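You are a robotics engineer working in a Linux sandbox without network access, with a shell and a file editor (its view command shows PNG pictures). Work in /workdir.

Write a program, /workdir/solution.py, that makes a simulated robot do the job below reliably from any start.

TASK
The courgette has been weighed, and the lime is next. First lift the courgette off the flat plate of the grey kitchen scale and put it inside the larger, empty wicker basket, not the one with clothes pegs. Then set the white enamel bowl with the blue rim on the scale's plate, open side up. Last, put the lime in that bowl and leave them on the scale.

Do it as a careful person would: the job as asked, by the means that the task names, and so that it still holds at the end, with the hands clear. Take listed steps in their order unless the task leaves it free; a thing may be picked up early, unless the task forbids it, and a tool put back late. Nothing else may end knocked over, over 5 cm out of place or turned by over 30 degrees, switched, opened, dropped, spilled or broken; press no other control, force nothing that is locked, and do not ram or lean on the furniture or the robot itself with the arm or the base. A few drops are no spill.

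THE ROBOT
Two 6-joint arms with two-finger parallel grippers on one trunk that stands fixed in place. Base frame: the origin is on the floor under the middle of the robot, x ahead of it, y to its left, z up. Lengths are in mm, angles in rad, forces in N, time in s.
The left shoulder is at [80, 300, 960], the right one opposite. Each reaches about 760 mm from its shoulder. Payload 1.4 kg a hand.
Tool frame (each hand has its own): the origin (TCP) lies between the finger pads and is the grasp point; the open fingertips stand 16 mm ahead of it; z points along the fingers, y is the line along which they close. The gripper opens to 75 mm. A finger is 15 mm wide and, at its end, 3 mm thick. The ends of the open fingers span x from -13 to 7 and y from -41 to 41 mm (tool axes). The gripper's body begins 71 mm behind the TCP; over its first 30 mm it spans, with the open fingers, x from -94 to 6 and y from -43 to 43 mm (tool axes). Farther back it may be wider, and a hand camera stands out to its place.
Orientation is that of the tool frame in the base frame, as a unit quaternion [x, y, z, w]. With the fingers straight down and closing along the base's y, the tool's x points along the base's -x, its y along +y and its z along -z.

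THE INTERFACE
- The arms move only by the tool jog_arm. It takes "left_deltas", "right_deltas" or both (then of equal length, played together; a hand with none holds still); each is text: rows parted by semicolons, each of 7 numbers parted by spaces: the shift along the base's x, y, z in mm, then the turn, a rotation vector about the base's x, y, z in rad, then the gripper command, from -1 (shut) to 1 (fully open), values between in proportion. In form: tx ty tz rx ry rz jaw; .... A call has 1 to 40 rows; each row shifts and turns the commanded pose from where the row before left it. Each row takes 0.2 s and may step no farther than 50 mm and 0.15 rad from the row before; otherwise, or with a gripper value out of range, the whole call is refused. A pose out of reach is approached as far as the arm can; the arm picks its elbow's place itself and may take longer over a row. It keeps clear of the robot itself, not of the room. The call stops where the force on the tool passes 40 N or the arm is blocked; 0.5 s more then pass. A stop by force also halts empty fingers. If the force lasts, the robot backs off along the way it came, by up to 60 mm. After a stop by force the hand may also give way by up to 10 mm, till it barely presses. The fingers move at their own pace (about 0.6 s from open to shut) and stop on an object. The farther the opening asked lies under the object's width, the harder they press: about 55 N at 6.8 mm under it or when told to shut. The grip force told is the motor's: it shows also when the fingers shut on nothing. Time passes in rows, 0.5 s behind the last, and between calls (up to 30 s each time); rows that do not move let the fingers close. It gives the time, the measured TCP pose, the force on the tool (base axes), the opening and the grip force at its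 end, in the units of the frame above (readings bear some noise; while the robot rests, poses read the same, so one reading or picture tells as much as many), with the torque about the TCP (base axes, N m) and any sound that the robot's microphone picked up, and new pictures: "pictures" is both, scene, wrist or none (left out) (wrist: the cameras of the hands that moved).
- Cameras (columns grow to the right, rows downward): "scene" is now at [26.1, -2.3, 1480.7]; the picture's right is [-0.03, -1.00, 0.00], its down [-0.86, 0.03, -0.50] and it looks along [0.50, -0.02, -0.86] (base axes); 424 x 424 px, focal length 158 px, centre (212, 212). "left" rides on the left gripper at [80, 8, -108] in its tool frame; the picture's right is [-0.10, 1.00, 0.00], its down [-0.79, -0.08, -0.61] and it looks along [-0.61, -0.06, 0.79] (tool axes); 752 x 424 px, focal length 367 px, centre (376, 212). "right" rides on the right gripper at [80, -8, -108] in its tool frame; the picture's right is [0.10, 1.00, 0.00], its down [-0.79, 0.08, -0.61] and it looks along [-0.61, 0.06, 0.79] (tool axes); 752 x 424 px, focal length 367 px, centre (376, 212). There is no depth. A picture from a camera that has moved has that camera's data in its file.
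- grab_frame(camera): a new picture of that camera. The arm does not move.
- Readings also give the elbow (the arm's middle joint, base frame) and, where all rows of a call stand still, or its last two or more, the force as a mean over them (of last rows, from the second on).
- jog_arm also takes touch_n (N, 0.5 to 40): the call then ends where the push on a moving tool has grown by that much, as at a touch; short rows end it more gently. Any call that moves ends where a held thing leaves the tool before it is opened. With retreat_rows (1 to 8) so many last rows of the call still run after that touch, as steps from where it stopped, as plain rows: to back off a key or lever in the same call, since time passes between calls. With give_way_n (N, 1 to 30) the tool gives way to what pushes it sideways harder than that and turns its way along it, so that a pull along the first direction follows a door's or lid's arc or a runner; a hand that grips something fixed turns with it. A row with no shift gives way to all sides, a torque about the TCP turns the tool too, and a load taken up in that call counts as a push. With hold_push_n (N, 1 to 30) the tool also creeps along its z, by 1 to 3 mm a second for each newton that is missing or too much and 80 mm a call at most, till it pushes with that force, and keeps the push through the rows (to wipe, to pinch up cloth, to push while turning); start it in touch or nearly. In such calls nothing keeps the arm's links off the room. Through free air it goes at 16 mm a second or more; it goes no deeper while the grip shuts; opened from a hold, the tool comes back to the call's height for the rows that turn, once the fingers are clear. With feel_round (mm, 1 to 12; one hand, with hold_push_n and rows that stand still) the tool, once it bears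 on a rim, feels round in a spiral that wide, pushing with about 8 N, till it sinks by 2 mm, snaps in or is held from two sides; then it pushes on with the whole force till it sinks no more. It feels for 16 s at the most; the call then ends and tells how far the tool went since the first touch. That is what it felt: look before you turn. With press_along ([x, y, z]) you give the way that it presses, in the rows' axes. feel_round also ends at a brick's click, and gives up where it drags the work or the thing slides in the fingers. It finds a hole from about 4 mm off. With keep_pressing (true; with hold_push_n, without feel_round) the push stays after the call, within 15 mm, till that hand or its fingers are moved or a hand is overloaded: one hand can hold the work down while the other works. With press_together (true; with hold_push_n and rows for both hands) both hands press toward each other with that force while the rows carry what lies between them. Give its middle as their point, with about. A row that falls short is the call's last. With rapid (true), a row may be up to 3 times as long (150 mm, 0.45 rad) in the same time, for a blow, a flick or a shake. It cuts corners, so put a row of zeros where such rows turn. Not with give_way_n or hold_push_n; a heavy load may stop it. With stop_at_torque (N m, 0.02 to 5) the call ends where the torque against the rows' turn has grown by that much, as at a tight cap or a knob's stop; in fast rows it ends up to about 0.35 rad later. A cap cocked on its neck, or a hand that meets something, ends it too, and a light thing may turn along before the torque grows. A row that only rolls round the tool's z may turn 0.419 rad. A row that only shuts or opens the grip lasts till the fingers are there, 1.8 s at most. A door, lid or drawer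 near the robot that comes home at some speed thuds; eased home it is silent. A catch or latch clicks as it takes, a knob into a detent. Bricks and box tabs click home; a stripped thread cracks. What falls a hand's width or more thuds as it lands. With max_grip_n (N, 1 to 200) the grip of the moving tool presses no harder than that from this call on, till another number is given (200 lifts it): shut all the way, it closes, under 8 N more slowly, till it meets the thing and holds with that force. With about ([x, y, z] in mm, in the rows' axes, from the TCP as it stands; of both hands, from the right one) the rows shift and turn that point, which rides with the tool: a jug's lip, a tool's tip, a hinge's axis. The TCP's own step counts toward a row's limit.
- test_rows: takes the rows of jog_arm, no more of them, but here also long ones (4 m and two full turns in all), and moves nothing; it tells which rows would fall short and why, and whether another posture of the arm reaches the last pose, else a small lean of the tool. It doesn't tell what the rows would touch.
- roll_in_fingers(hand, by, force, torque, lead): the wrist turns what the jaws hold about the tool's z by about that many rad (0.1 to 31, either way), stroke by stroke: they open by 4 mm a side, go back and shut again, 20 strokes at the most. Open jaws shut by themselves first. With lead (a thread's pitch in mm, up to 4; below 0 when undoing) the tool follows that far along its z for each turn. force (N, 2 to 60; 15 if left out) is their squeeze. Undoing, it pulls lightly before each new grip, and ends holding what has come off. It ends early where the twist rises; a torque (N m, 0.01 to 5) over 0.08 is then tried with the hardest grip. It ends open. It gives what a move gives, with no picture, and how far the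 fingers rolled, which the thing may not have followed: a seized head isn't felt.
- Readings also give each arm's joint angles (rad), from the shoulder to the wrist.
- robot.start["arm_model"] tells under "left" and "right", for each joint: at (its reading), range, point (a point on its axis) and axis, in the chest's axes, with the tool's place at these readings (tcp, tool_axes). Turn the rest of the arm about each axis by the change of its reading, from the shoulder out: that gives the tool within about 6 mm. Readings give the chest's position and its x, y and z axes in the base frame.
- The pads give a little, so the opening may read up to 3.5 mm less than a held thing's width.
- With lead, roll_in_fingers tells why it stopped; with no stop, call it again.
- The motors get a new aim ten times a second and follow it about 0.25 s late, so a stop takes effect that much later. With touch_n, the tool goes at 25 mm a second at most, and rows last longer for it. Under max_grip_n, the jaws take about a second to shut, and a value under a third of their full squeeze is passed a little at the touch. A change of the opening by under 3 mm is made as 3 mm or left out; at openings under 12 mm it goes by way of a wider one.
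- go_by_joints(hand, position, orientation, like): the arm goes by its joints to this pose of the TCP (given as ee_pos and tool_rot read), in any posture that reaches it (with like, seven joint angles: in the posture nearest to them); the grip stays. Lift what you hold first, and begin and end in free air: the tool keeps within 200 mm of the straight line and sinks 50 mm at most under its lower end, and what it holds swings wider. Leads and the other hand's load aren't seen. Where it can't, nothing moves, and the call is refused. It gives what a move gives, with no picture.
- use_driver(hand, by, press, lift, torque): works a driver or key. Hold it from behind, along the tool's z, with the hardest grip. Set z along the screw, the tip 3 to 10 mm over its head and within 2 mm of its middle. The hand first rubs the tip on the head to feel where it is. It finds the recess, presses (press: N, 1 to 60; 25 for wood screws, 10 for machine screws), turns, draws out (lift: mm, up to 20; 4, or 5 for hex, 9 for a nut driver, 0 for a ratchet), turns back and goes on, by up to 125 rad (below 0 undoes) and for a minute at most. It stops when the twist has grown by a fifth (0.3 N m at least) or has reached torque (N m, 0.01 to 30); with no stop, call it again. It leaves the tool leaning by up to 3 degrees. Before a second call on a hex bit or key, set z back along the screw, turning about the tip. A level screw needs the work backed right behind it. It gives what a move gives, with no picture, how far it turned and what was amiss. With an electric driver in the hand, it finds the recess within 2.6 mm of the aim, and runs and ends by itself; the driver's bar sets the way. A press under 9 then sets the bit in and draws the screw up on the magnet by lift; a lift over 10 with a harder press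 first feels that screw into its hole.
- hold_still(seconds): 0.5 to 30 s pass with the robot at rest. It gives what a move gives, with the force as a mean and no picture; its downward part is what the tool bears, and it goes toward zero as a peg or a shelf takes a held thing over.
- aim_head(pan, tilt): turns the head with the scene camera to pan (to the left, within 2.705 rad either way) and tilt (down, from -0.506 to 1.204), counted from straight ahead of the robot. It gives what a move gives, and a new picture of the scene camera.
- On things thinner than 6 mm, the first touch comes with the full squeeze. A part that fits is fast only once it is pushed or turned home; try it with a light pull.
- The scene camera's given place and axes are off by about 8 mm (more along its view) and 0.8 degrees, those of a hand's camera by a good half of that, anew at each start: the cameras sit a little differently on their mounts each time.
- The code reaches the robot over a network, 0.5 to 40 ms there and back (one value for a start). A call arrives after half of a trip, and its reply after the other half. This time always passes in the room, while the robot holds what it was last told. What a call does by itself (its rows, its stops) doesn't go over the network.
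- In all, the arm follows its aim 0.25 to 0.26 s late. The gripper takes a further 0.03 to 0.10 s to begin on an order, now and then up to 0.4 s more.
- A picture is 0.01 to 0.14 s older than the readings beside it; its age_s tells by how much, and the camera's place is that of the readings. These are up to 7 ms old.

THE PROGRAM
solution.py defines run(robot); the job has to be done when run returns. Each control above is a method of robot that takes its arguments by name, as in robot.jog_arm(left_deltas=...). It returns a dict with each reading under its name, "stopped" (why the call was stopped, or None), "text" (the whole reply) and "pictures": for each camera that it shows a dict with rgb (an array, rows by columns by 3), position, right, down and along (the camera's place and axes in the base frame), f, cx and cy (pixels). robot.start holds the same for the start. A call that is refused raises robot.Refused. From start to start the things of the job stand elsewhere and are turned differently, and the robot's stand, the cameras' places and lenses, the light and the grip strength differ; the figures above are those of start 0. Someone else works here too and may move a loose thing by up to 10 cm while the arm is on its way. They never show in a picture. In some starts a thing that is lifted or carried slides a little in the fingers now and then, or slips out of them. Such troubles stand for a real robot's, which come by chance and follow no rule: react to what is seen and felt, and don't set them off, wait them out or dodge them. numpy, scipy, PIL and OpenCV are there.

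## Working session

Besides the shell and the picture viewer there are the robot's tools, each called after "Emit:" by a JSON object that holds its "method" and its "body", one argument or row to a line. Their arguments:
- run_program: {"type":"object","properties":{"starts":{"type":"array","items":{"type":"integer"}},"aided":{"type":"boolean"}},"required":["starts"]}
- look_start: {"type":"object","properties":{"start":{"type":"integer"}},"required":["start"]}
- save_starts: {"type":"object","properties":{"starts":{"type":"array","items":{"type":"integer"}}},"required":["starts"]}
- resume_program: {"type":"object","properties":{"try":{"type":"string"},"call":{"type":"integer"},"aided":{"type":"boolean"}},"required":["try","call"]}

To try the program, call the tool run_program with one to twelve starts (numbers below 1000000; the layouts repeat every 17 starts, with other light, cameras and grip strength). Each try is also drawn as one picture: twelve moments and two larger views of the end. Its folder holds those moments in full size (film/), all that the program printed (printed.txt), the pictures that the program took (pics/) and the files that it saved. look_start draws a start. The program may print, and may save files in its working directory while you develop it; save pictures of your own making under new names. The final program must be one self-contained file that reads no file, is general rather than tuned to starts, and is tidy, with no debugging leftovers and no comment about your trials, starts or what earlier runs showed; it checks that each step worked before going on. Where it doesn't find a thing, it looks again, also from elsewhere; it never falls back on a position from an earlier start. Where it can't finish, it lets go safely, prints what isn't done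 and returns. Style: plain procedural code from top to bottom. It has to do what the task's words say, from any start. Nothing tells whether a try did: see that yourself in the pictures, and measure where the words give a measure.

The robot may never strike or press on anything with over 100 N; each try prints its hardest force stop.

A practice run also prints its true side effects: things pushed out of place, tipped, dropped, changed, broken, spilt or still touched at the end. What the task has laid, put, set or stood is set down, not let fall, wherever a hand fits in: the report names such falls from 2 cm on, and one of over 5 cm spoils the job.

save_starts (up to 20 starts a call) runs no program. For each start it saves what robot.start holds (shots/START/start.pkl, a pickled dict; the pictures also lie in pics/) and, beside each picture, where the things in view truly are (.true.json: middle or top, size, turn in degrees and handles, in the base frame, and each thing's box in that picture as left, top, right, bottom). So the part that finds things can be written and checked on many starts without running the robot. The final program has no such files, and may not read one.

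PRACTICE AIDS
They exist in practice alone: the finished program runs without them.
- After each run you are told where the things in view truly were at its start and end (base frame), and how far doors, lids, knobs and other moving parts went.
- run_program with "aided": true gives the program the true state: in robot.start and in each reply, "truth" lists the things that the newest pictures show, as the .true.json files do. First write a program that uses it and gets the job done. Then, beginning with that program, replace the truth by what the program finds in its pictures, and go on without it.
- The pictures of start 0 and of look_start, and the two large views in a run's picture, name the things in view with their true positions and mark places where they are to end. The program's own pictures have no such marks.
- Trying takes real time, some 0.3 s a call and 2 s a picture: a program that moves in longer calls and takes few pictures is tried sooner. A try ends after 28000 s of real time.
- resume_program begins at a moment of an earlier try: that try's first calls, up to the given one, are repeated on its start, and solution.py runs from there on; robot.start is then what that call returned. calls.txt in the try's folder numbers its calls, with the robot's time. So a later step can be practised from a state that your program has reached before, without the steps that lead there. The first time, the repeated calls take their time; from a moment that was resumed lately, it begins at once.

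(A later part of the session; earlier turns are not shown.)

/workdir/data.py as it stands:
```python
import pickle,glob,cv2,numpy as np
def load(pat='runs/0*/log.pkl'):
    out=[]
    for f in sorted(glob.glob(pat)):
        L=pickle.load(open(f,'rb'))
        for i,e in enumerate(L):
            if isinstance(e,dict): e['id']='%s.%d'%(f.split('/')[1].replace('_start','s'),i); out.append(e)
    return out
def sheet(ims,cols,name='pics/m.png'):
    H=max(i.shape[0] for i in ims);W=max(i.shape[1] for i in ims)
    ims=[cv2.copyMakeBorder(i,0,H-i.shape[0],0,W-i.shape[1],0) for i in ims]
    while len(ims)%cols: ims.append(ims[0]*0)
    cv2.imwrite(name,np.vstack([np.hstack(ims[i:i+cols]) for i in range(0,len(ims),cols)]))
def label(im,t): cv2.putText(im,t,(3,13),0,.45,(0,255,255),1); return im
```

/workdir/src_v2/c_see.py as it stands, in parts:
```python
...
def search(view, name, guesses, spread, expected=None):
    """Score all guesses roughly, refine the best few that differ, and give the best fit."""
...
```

View /workdir/pics/m.png

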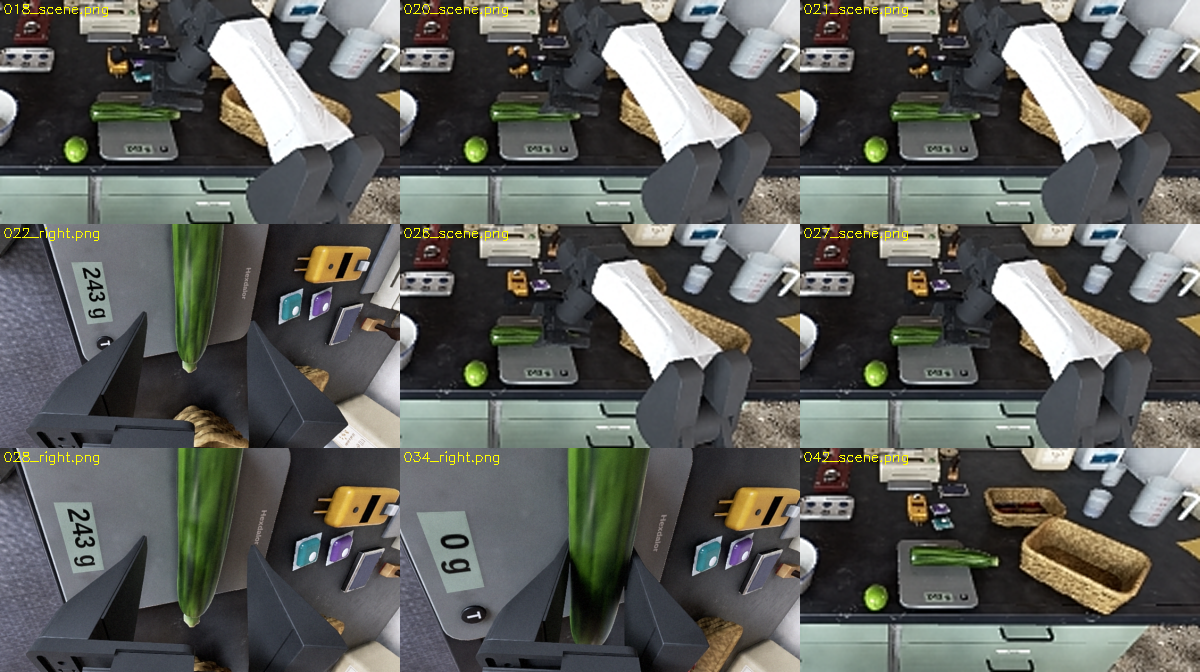

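Emit:
{"method": "run_program", "body": {
  "starts": [70013,70014,70015,70016,70017]
}}

```text
start 70013: the program ran to its end; ended at 194 s after 110 calls; force stops 0; side effects: none; picture: runs/039_start70013/film.png
truly, at the start (base frame, mm): courgette middle [550.0, -123.0, 966.0], turned -90.0 degrees; mending basket middle [546.0, -450.0, 965.0], turned -62.0 degrees; enamel bowl middle [567.0, 308.0, 961.0], turned -79.0 degrees; kitchen scale pan top [558.0, -123.0, 943.0], turned -90.0 degrees; lime middle [499.0, 135.0, 948.0], turned 146.0 degrees; kitchen scale middle [540.0, -123.0, 934.0], turned -90.0 degrees; rechargeable cell middle [561.0, 591.0, 932.0], turned -89.0 degrees; cells drawer middle [717.0, 295.0, 772.0], slid to 0.0 (shut 0.0, open 460.0); pegs drawer middle [717.0, -360.0, 772.0], slid to 0.2 (shut 0.0, open 460.0); laundry pod middle [734.0, -170.0, 933.0], turned -76.0 degrees
truly, at the end (base frame, mm): courgette middle [552.0, -455.0, 954.0], turned -91.0 degrees; mending basket middle [546.0, -450.0, 965.0], turned -62.0 degrees; enamel bowl middle [568.0, -125.0, 979.0], turned -94.0 degrees; kitchen scale pan top [558.0, -123.0, 943.0], turned -90.0 degrees; lime middle [567.0, -125.0, 970.0], turned 117.0 degrees; rechargeable cell middle [511.0, 591.0, 932.0], turned -96.0 degrees; leak alarm middle [533.0, 750.0, 938.0], turned -90.0 degrees; rechargeable cell middle [561.0, 591.0, 932.0], turned -89.0 degrees
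truly, parts that move: cells drawer slides from 0 (shut) to 460 (open) mm: 0 at the start, 0 to 0 on the way, 0 at the end; pegs drawer slides from 0 (shut) to 460 (open) mm: 0.2 at the start, 0.2 to 0.2 on the way, 0.2 at the end; peg leg cn turns from 0 (shut) to 17 (open) degrees: -0 at the start, -0 to -0 on the way, -0 at the end; peg leg ck turns from 0 (shut) to 17 (open) degrees: -0 at the start, -0 to -0 on the way, -0 at the end; peg leg co turns from 0 (shut) to 17 (open) degrees: -0 at the start, -0 to -0 on the way, -0 at the end; peg leg cl turns from 0 (shut) to 17 (open) degrees: -0 at the start, -0 to -0 on the way, -0 at the end; kitchen scale tare button slides from 0 (shut) to 2 (open) mm: -0 at the start, -0 to -0 on the way, -0 at the end; moisture meter switch turns from 0 (shut) to 36 (open) degrees: -0 at the start, -0 to -0 on the way, -0 at the end

start 70014: the program ran to its end; ended at 291 s after 167 calls; force stops 0; side effects: none; picture: runs/039_start70014/film.png
truly, at the start (base frame, mm): courgette middle [550.0, 72.0, 966.0], turned -90.0 degrees; mending basket middle [525.0, -294.0, 965.0], turned -163.0 degrees; enamel bowl middle [496.0, 468.0, 961.0], turned -8.0 degrees; kitchen scale pan top [558.0, 72.0, 943.0], turned -90.0 degrees; lime middle [500.0, 247.0, 948.0], turned 17.0 degrees; kitchen scale middle [540.0, 72.0, 934.0], turned -90.0 degrees; card laundry ticket middle [710.0, 360.0, 925.0], turned -90.0 degrees; cells drawer middle [717.0, 345.0, 772.0], slid to 0.0 (shut 0.0, open 460.0); rechargeable cell middle [561.0, 641.0, 932.0], turned -89.0 degrees; pegs drawer middle [717.0, -310.0, 772.0], slid to 0.2 (shut 0.0, open 460.0)
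truly, at the end (base frame, mm): courgette middle [529.0, -293.0, 951.0], turned -131.0 degrees; mending basket middle [525.0, -294.0, 965.0], turned -163.0 degrees; enamel bowl middle [561.0, 58.0, 979.0], turned -15.0 degrees; kitchen scale pan top [558.0, 72.0, 943.0], turned -90.0 degrees; lime middle [565.0, 56.0, 969.0], turned -14.0 degrees; rechargeable cell middle [511.0, 641.0, 932.0], turned -96.0 degrees; rechargeable cell middle [561.0, 641.0, 932.0], turned -89.0 degrees; leak alarm middle [533.0, 800.0, 938.0], turned -90.0 degrees
truly, parts that move: cells drawer slides from 0 (shut) to 460 (open) mm: 0 at the start, 0 to 0 on the way, 0 at the end; pegs drawer slides from 0 (shut) to 460 (open) mm: 0.2 at the start, 0.2 to 0.2 on the way, 0.2 at the end; peg leg ck turns from 0 (shut) to 17 (open) degrees: -0 at the start, -0 to -0 on the way, -0 at the end; peg leg cn turns from 0 (shut) to 17 (open) degrees: -0 at the start, -0 to -0 on the way, -0 at the end; peg leg cl turns from 0 (shut) to 17 (open) degrees: -0 at the start, -0 to -0 on the way, -0 at the end; peg leg co turns from 0 (shut) to 17 (open) degrees: -0 at the start, -0 to -0 on the way, -0 at the end; kitchen scale tare button slides from 0 (shut) to 2 (open) mm: -0 at the start, -0 to -0 on the way, -0 at the end; moisture meter switch turns from 0 (shut) to 36 (open) degrees: -0 at the start, -0 to -0 on the way, -0 at the end

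start 70015: the program ran to its end; ended at 195 s after 109 calls; force stops 0; side effects: none; picture: runs/039_start70015/film.png
truly, at the start (base frame, mm): courgette middle [550.0, -120.0, 966.0], turned -90.0 degrees; mending basket middle [534.0, -430.0, 965.0], turned -21.0 degrees; enamel bowl middle [512.0, 291.0, 961.0], turned 173.0 degrees; kitchen scale pan top [558.0, -120.0, 943.0], turned -90.0 degrees; lime middle [555.0, 88.0, 948.0], turned 136.0 degrees; kitchen scale middle [540.0, -120.0, 934.0], turned -90.0 degrees; rechargeable cell middle [561.0, 591.0, 932.0], turned -89.0 degrees; card laundry ticket middle [710.0, 310.0, 925.0], turned -90.0 degrees; cells drawer middle [717.0, 295.0, 772.0], slid to 0.0 (shut 0.0, open 460.0); pegs drawer middle [717.0, -360.0, 772.0], slid to 0.2 (shut 0.0, open 460.0); laundry pod middle [734.0, -170.0, 933.0], turned -76.0 degrees
truly, at the end (base frame, mm): courgette middle [542.0, -431.0, 954.0], turned -48.0 degrees; mending basket middle [534.0, -430.0, 965.0], turned -21.0 degrees; enamel bowl middle [561.0, -119.0, 979.0], turned 147.0 degrees; kitchen scale pan top [558.0, -120.0, 943.0], turned -90.0 degrees; lime middle [559.0, -127.0, 970.0], turned 140.0 degrees; rechargeable cell middle [511.0, 591.0, 932.0], turned -96.0 degrees; leak alarm middle [533.0, 750.0, 938.0], turned -90.0 degrees; rechargeable cell middle [561.0, 591.0, 932.0], turned -89.0 degrees
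truly, parts that move: cells drawer slides from 0 (shut) to 460 (open) mm: 0 at the start, 0 to 0 on the way, 0 at the end; pegs drawer slides from 0 (shut) to 460 (open) mm: 0.2 at the start, 0.2 to 0.2 on the way, 0.2 at the end; peg leg cn turns from 0 (shut) to 17 (open) degrees: -0 at the start, -0 to -0 on the way, -0 at the end; peg leg ck turns from 0 (shut) to 17 (open) degrees: -0 at the start, -0 to -0 on the way, -0 at the end; peg leg co turns from 0 (shut) to 17 (open) degrees: -0 at the start, -0 to -0 on the way, -0 at the end; peg leg cl turns from 0 (shut) to 17 (open) degrees: -0 at the start, -0 to -0 on the way, -0 at the end; kitchen scale tare button slides from 0 (shut) to 2 (open) mm: -0 at the start, -0 to -0 on the way, -0 at the end; moisture meter switch turns from 0 (shut) to 36 (open) degrees: -0 at the start, -0 to -0 on the way, -0 at the end

start 70016: the program ran to its end; ended at 208 s after 108 calls; force stops 0; side effects: none; picture: runs/039_start70016/film.png
truly, at the start (base frame, mm): courgette middle [600.0, 2.0, 966.0], turned -90.0 degrees; mending basket middle [612.0, -251.0, 965.0], turned -96.0 degrees; enamel bowl middle [588.0, 349.0, 961.0], turned -48.0 degrees; kitchen scale pan top [608.0, 2.0, 943.0], turned -90.0 degrees; lime middle [557.0, 171.0, 948.0], turned 82.0 degrees; kitchen scale middle [590.0, 2.0, 934.0], turned -90.0 degrees; card laundry ticket middle [760.0, 310.0, 925.0], turned -90.0 degrees; cells drawer middle [767.0, 295.0, 772.0], slid to 0.0 (shut 0.0, open 460.0); pegs drawer middle [767.0, -360.0, 772.0], slid to 0.2 (shut 0.0, open 460.0); laundry pod middle [784.0, -170.0, 933.0], turned -76.0 degrees; card laundry ticket middle [820.0, 310.0, 925.0], turned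 -95.0 degrees
truly, at the end (base frame, mm): courgette middle [621.0, -241.0, 955.0], turned -61.0 degrees; mending basket middle [612.0, -250.0, 965.0], turned -96.0 degrees; enamel bowl middle [611.0, 4.0, 979.0], turned -39.0 degrees; kitchen scale pan top [608.0, 2.0, 943.0], turned -90.0 degrees; lime middle [640.0, -17.0, 970.0], turned -163.0 degrees; rechargeable cell middle [561.0, 591.0, 932.0], turned -96.0 degrees
truly, parts that move: cells drawer slides from 0 (shut) to 460 (open) mm: 0 at the start, 0 to 0 on the way, 0 at the end; pegs drawer slides from 0 (shut) to 460 (open) mm: 0.2 at the start, 0.2 to 0.2 on the way, 0.2 at the end; peg leg ck turns from 0 (shut) to 17 (open) degrees: -0 at the start, -0 to -0 on the way, -0 at the end; peg leg cn turns from 0 (shut) to 17 (open) degrees: -0 at the start, -0 to -0 on the way, -0 at the end; peg leg co turns from 0 (shut) to 17 (open) degrees: -0 at the start, -0 to -0 on the way, -0 at the end; kitchen scale tare button slides from 0 (shut) to 2 (open) mm: -0 at the start, -0 to -0 on the way, -0 at the end; moisture meter switch turns from 0 (shut) to 36 (open) degrees: -0 at the start, -0 to -0 on the way, -0 at the end; pods drawer slides from 0 (shut) to 460 (open) mm: 0 at the start, 0 to 0 on the way, 0 at the end

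start 70017: the program ran to its end; ended at 210 s after 120 calls; force stops 0; side effects: none; picture: runs/039_start70017/film.png
truly, at the start (base frame, mm): courgette middle [575.0, 0.0, 966.0], turned -90.0 degrees; mending basket middle [546.0, -280.0, 965.0], turned 50.0 degrees; enamel bowl middle [515.0, 384.0, 961.0], turned 149.0 degrees; kitchen scale pan top [583.0, 0.0, 943.0], turned -90.0 degrees; lime middle [547.0, 167.0, 948.0], turned -140.0 degrees; kitchen scale middle [565.0, 0.0, 934.0], turned -90.0 degrees; rechargeable cell middle [511.0, 641.0, 932.0], turned -96.0 degrees; card laundry ticket middle [710.0, 360.0, 925.0], turned -90.0 degrees; pegs drawer middle [717.0, -310.0, 772.0], slid to 0.2 (shut 0.0, open 460.0); rechargeable cell middle [561.0, 641.0, 932.0], turned -89.0 degrees; cells drawer middle [717.0, 345.0, 772.0], slid to 0.0 (shut 0.0, open 460.0)
truly, at the end (base frame, mm): courgette middle [544.0, -276.0, 954.0], turned -155.0 degrees; mending basket middle [546.0, -280.0, 965.0], turned 50.0 degrees; enamel bowl middle [586.0, -4.0, 979.0], turned 150.0 degrees; kitchen scale pan top [583.0, 0.0, 943.0], turned -90.0 degrees; lime middle [600.0, -20.0, 970.0], turned 145.0 degrees; rechargeable cell middle [511.0, 641.0, 932.0], turned -96.0 degrees; rechargeable cell middle [561.0, 641.0, 932.0], turned -89.0 degrees
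truly, parts that move: pegs drawer slides from 0 (shut) to 460 (open) mm: 0.2 at the start, 0.2 to 0.2 on the way, 0.2 at the end; cells drawer slides from 0 (shut) to 460 (open) mm: 0 at the start, 0 to 0 on the way, 0 at the end; peg leg ck turns from 0 (shut) to 17 (open) degrees: -0 at the start, -0 to -0 on the way, -0 at the end; peg leg cn turns from 0 (shut) to 17 (open) degrees: -0 at the start, -0 to -0 on the way, -0 at the end; peg leg cl turns from 0 (shut) to 17 (open) degrees: -0 at the start, -0 to -0 on the way, -0 at the end; peg leg co turns from 0 (shut) to 17 (open) degrees: -0 at the start, -0 to -0 on the way, -0 at the end; kitchen scale tare button slides from 0 (shut) to 2 (open) mm: -0 at the start, -0 to -0 on the way, -0 at the end; moisture meter switch turns from 0 (shut) to 36 (open) degrees: -0 at the start, -0 to -0 on the way, -0 at the end
```

```bash
cd /workdir; cat runs/039_*/printed.txt; md5sum solution.py; python - <<'E'
from data import *
import os
d='runs/039_start70014/pics/'
fs=[f for f in sorted(os.listdir(d)) if f.endswith('png') and int(f[:3])>20]
print(fs)
ims=[]
for f in fs:
    im=cv2.imread(d+f)
    im=cv2.resize(im[160:284,100:320],(256,144),interpolation=cv2.INTER_CUBIC) if 'scene' in f else cv2.resize(im,(256,144),interpolation=cv2.INTER_AREA)
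    ims.append(label(im,f[:-4]))
sheet(ims,6)
E
```

```text
0753234112b49a915b60a3999829e719  solution.py
['021_right.png', '025_scene.png', '026_scene.png', '027_right.png', '033_right.png', '041_scene.png', '044_scene.png', '045_right.png', '048_scene.png', '050_scene.png', '051_scene.png', '052_right.png', '054_scene.png', '055_scene.png', '056_right.png', '062_right.png', '067_scene.png', '068_right.png', '084_scene.png', '087_right.png', '088_right.png', '093_scene.png', '094_left.png', '096_scene.png', '097_left.png', '100_scene.png', '101_left.png', '106_left.png', '111_scene.png', '112_left.png', '124_scene.png', '126_scene.png', '127_left.png', '129_scene.png', '130_left.png', '133_scene.png', '134_left.png', '139_left.png', '142_scene.png', '143_left.png', '154_scene.png', '156_scene.png', '157_left.png', '159_scene.png', '160_left.png', '162_scene.png', '163_left.png', '168_left.png', '171_scene.png', '173_left.png', '186_scene.png']
```

View /workdir/pics/m.png

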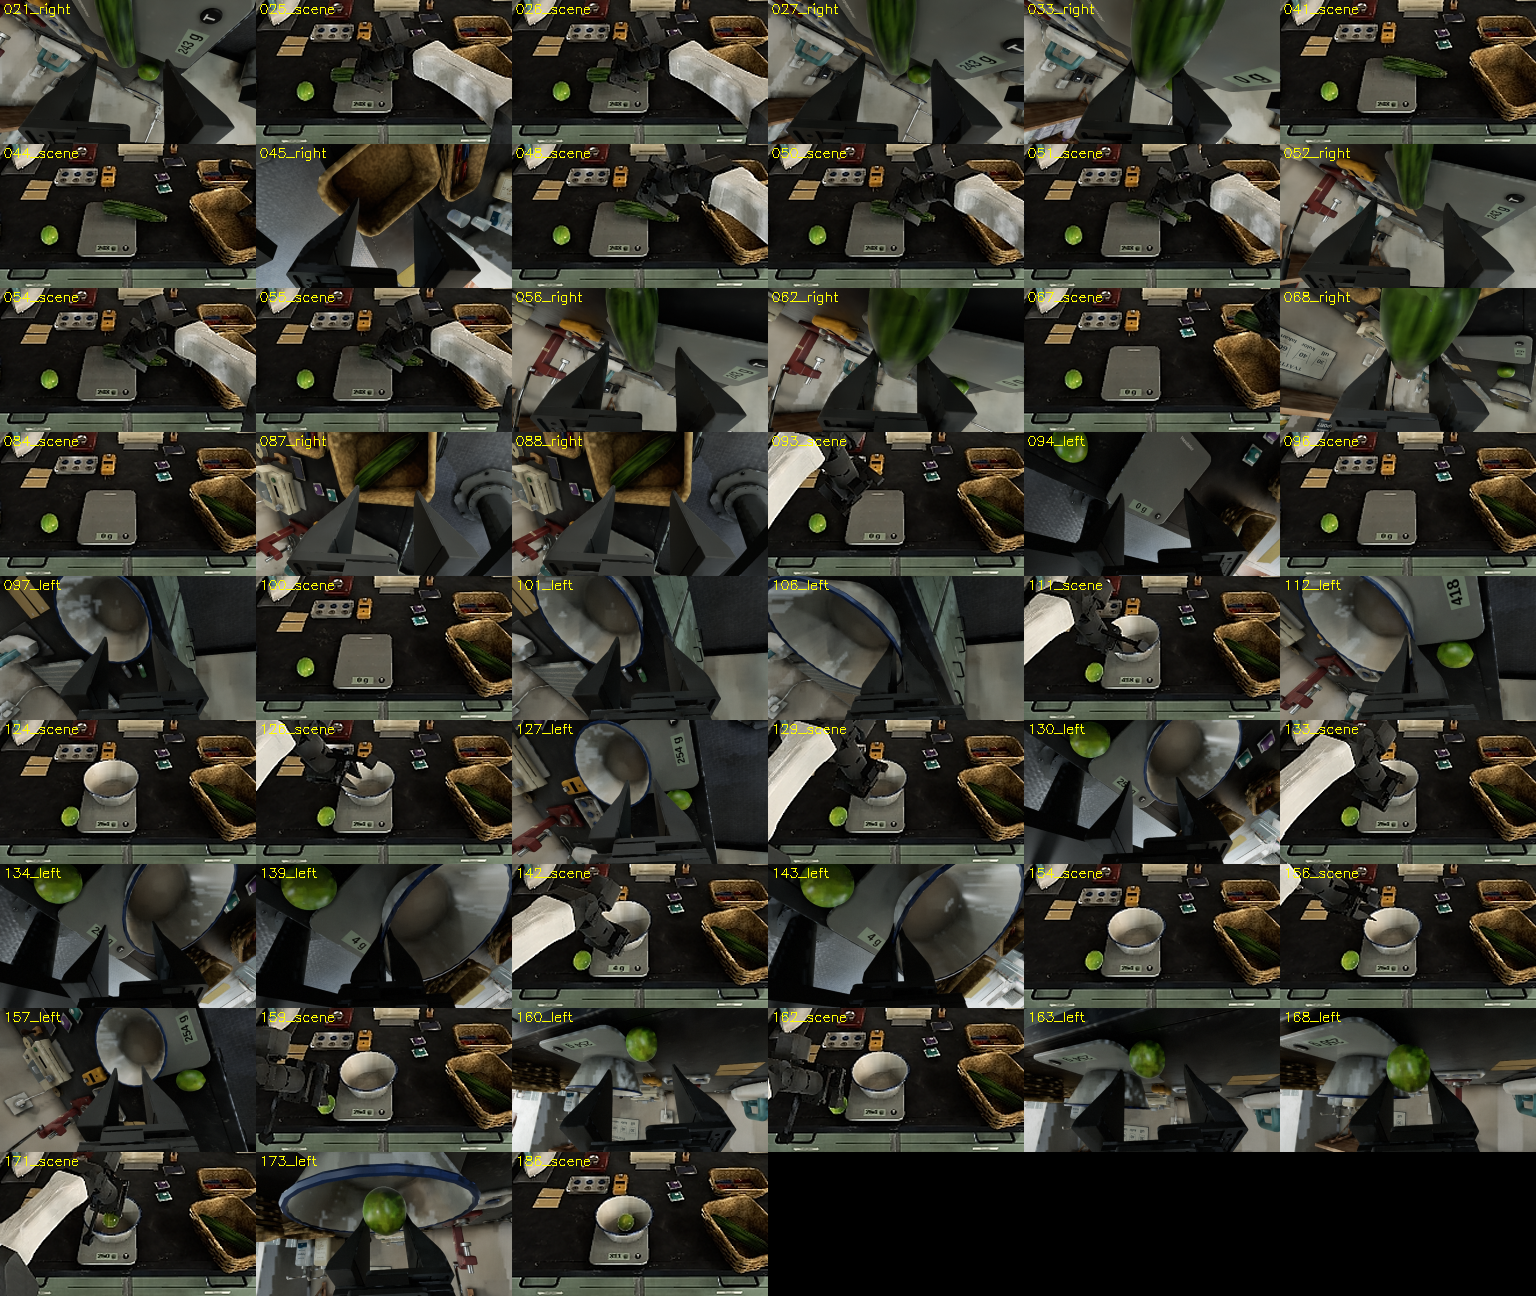

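```bash
cd /workdir; python - <<'E'
from data import *
import json
d='runs/039_start70014/pics/'
ims=[]
for f in ('101_left','106_left','112_left','111_scene'):
    im=cv2.imread(d+f+'.png')
    im=cv2.resize(im[165:255,100:260],(640,360),interpolation=cv2.INTER_CUBIC) if 'scene' in f else cv2.resize(im,(640,360),interpolation=cv2.INTER_AREA)
    ims.append(label(cv2.convertScaleAbs(im,alpha=1.4),f))
    j=json.load(open(d+f+'.json')); print(f,j.get('position'))
sheet(ims,2)
E
sed -n 84,108p runs/039_start70014/calls.txt | tr '\n' ';'; ls runs/039_start70014/film
```

```text
101_left [333.6, 444.8, 1106.9]
106_left [337.5, 436.1, 1085.1]
112_left [417.5, 27.5, 1120.2]
111_scene [44.4, 0.1, 1504.6]
84 159.9 s jog_arm;85 160.9 s aim_head;86 161.0 s grab_frame;87 163.0 s jog_arm;88 163.9 s jog_arm;89 166.9 s jog_arm;90 168.8 s jog_arm;91 168.8 s grab_frame;92 171.6 s jog_arm;93 174.9 s jog_arm;94 176.0 s jog_arm;95 177.0 s aim_head;96 177.2 s grab_frame;97 178.7 s jog_arm;98 179.8 s jog_arm;99 180.9 s jog_arm;100 182.1 s jog_arm;101 183.2 s jog_arm;102 184.3 s jog_arm;103 185.6 s jog_arm;104 187.1 s jog_arm;105 191.8 s jog_arm;106 192.5 s go_by_joints;107 193.5 s aim_head;108 201.3 s jog_arm;00_0s.png
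01_27s.png
02_44s.png
03_65s.png
04_86s.png
05_103s.png
06_135s.png
07_161s.png
08_210s.png
09_241s.png
10_290s.png
11_291s.png
```

View /workdir/pics/m.png

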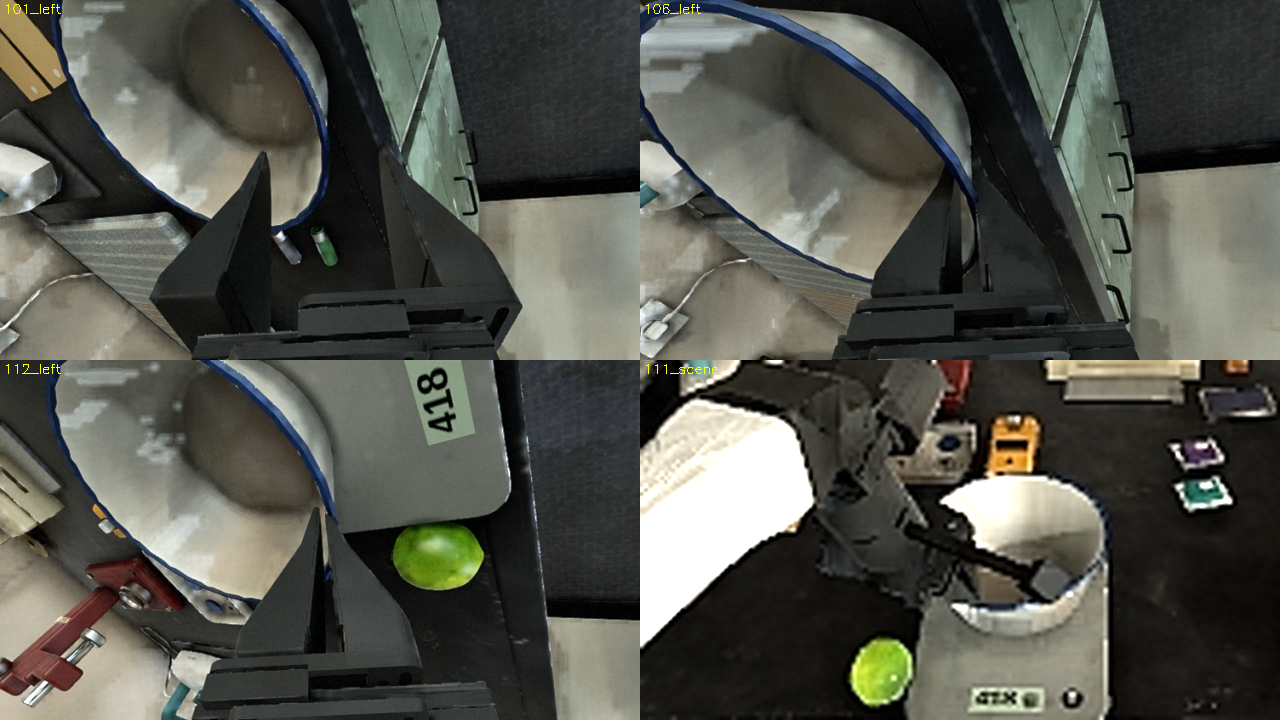

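```bash
cd /workdir; cat > t_lime.py <<'E'
import glob,re,numpy as np
n=0;slips=0
for p in sorted(glob.glob('runs/0*/log.txt')):
    if int(p[5:8])<16: continue
    L=open(p).read().split('\n'); last=None; move=None; seg=[]
    for i,l in enumerate(L):
        if l.startswith('=== move'): move=l.split()[-1]; seg=[]
        seg.append(l)
        if l.startswith('SURVEY'):
            m=re.search(r'li\[(-?\d+) (-?\d+) (-?\d+)\]',L[i+1]) or re.search(r'li\[(-?\d+) (-?\d+) (-?\d+)\]',l)
            cur=np.array(m.groups(),float) if m else None
            s='\n'.join(seg)
            if move=='bowl' and '    grip' in s:
                n+=1; out='left t' in s; slips+=out
                g=re.findall(r'in hand \[(-?\d+) (-?\d+) (-?\d+)\] was \[(-?\d+) (-?\d+) (-?\d+)\] turned (\d+)',s)
                sl=[(int(np.linalg.norm(np.array(x[:3],float)-np.array(x[3:6],float))),int(x[6])) for x in g]
                d=np.linalg.norm(cur-last) if cur is not None and last is not None else -1
                if d>15 or d<0 or any(a>12 for a,b in sl[1:]): print(p[5:-8],'lime moved %.0f'%d,last,cur,'slipped out' if out else '',sl)
            last=cur
print(n,'bowl carries',slips,'slip-outs')
E
python t_lime.py
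```

```text
024_start3013 lime moved 17 [621. 106. 948.] [606. 114. 948.]  [(3, 2), (2, 3)]
024_start41233 lime moved 19 [523. 247. 948.] [504. 250. 948.]  [(5, 3), (2, 1)]
035_start6009 lime moved 18 [514. 241. 948.] [497. 246. 948.]  [(3, 1), (0, 0)]
123 bowl carries 14 slip-outs
```

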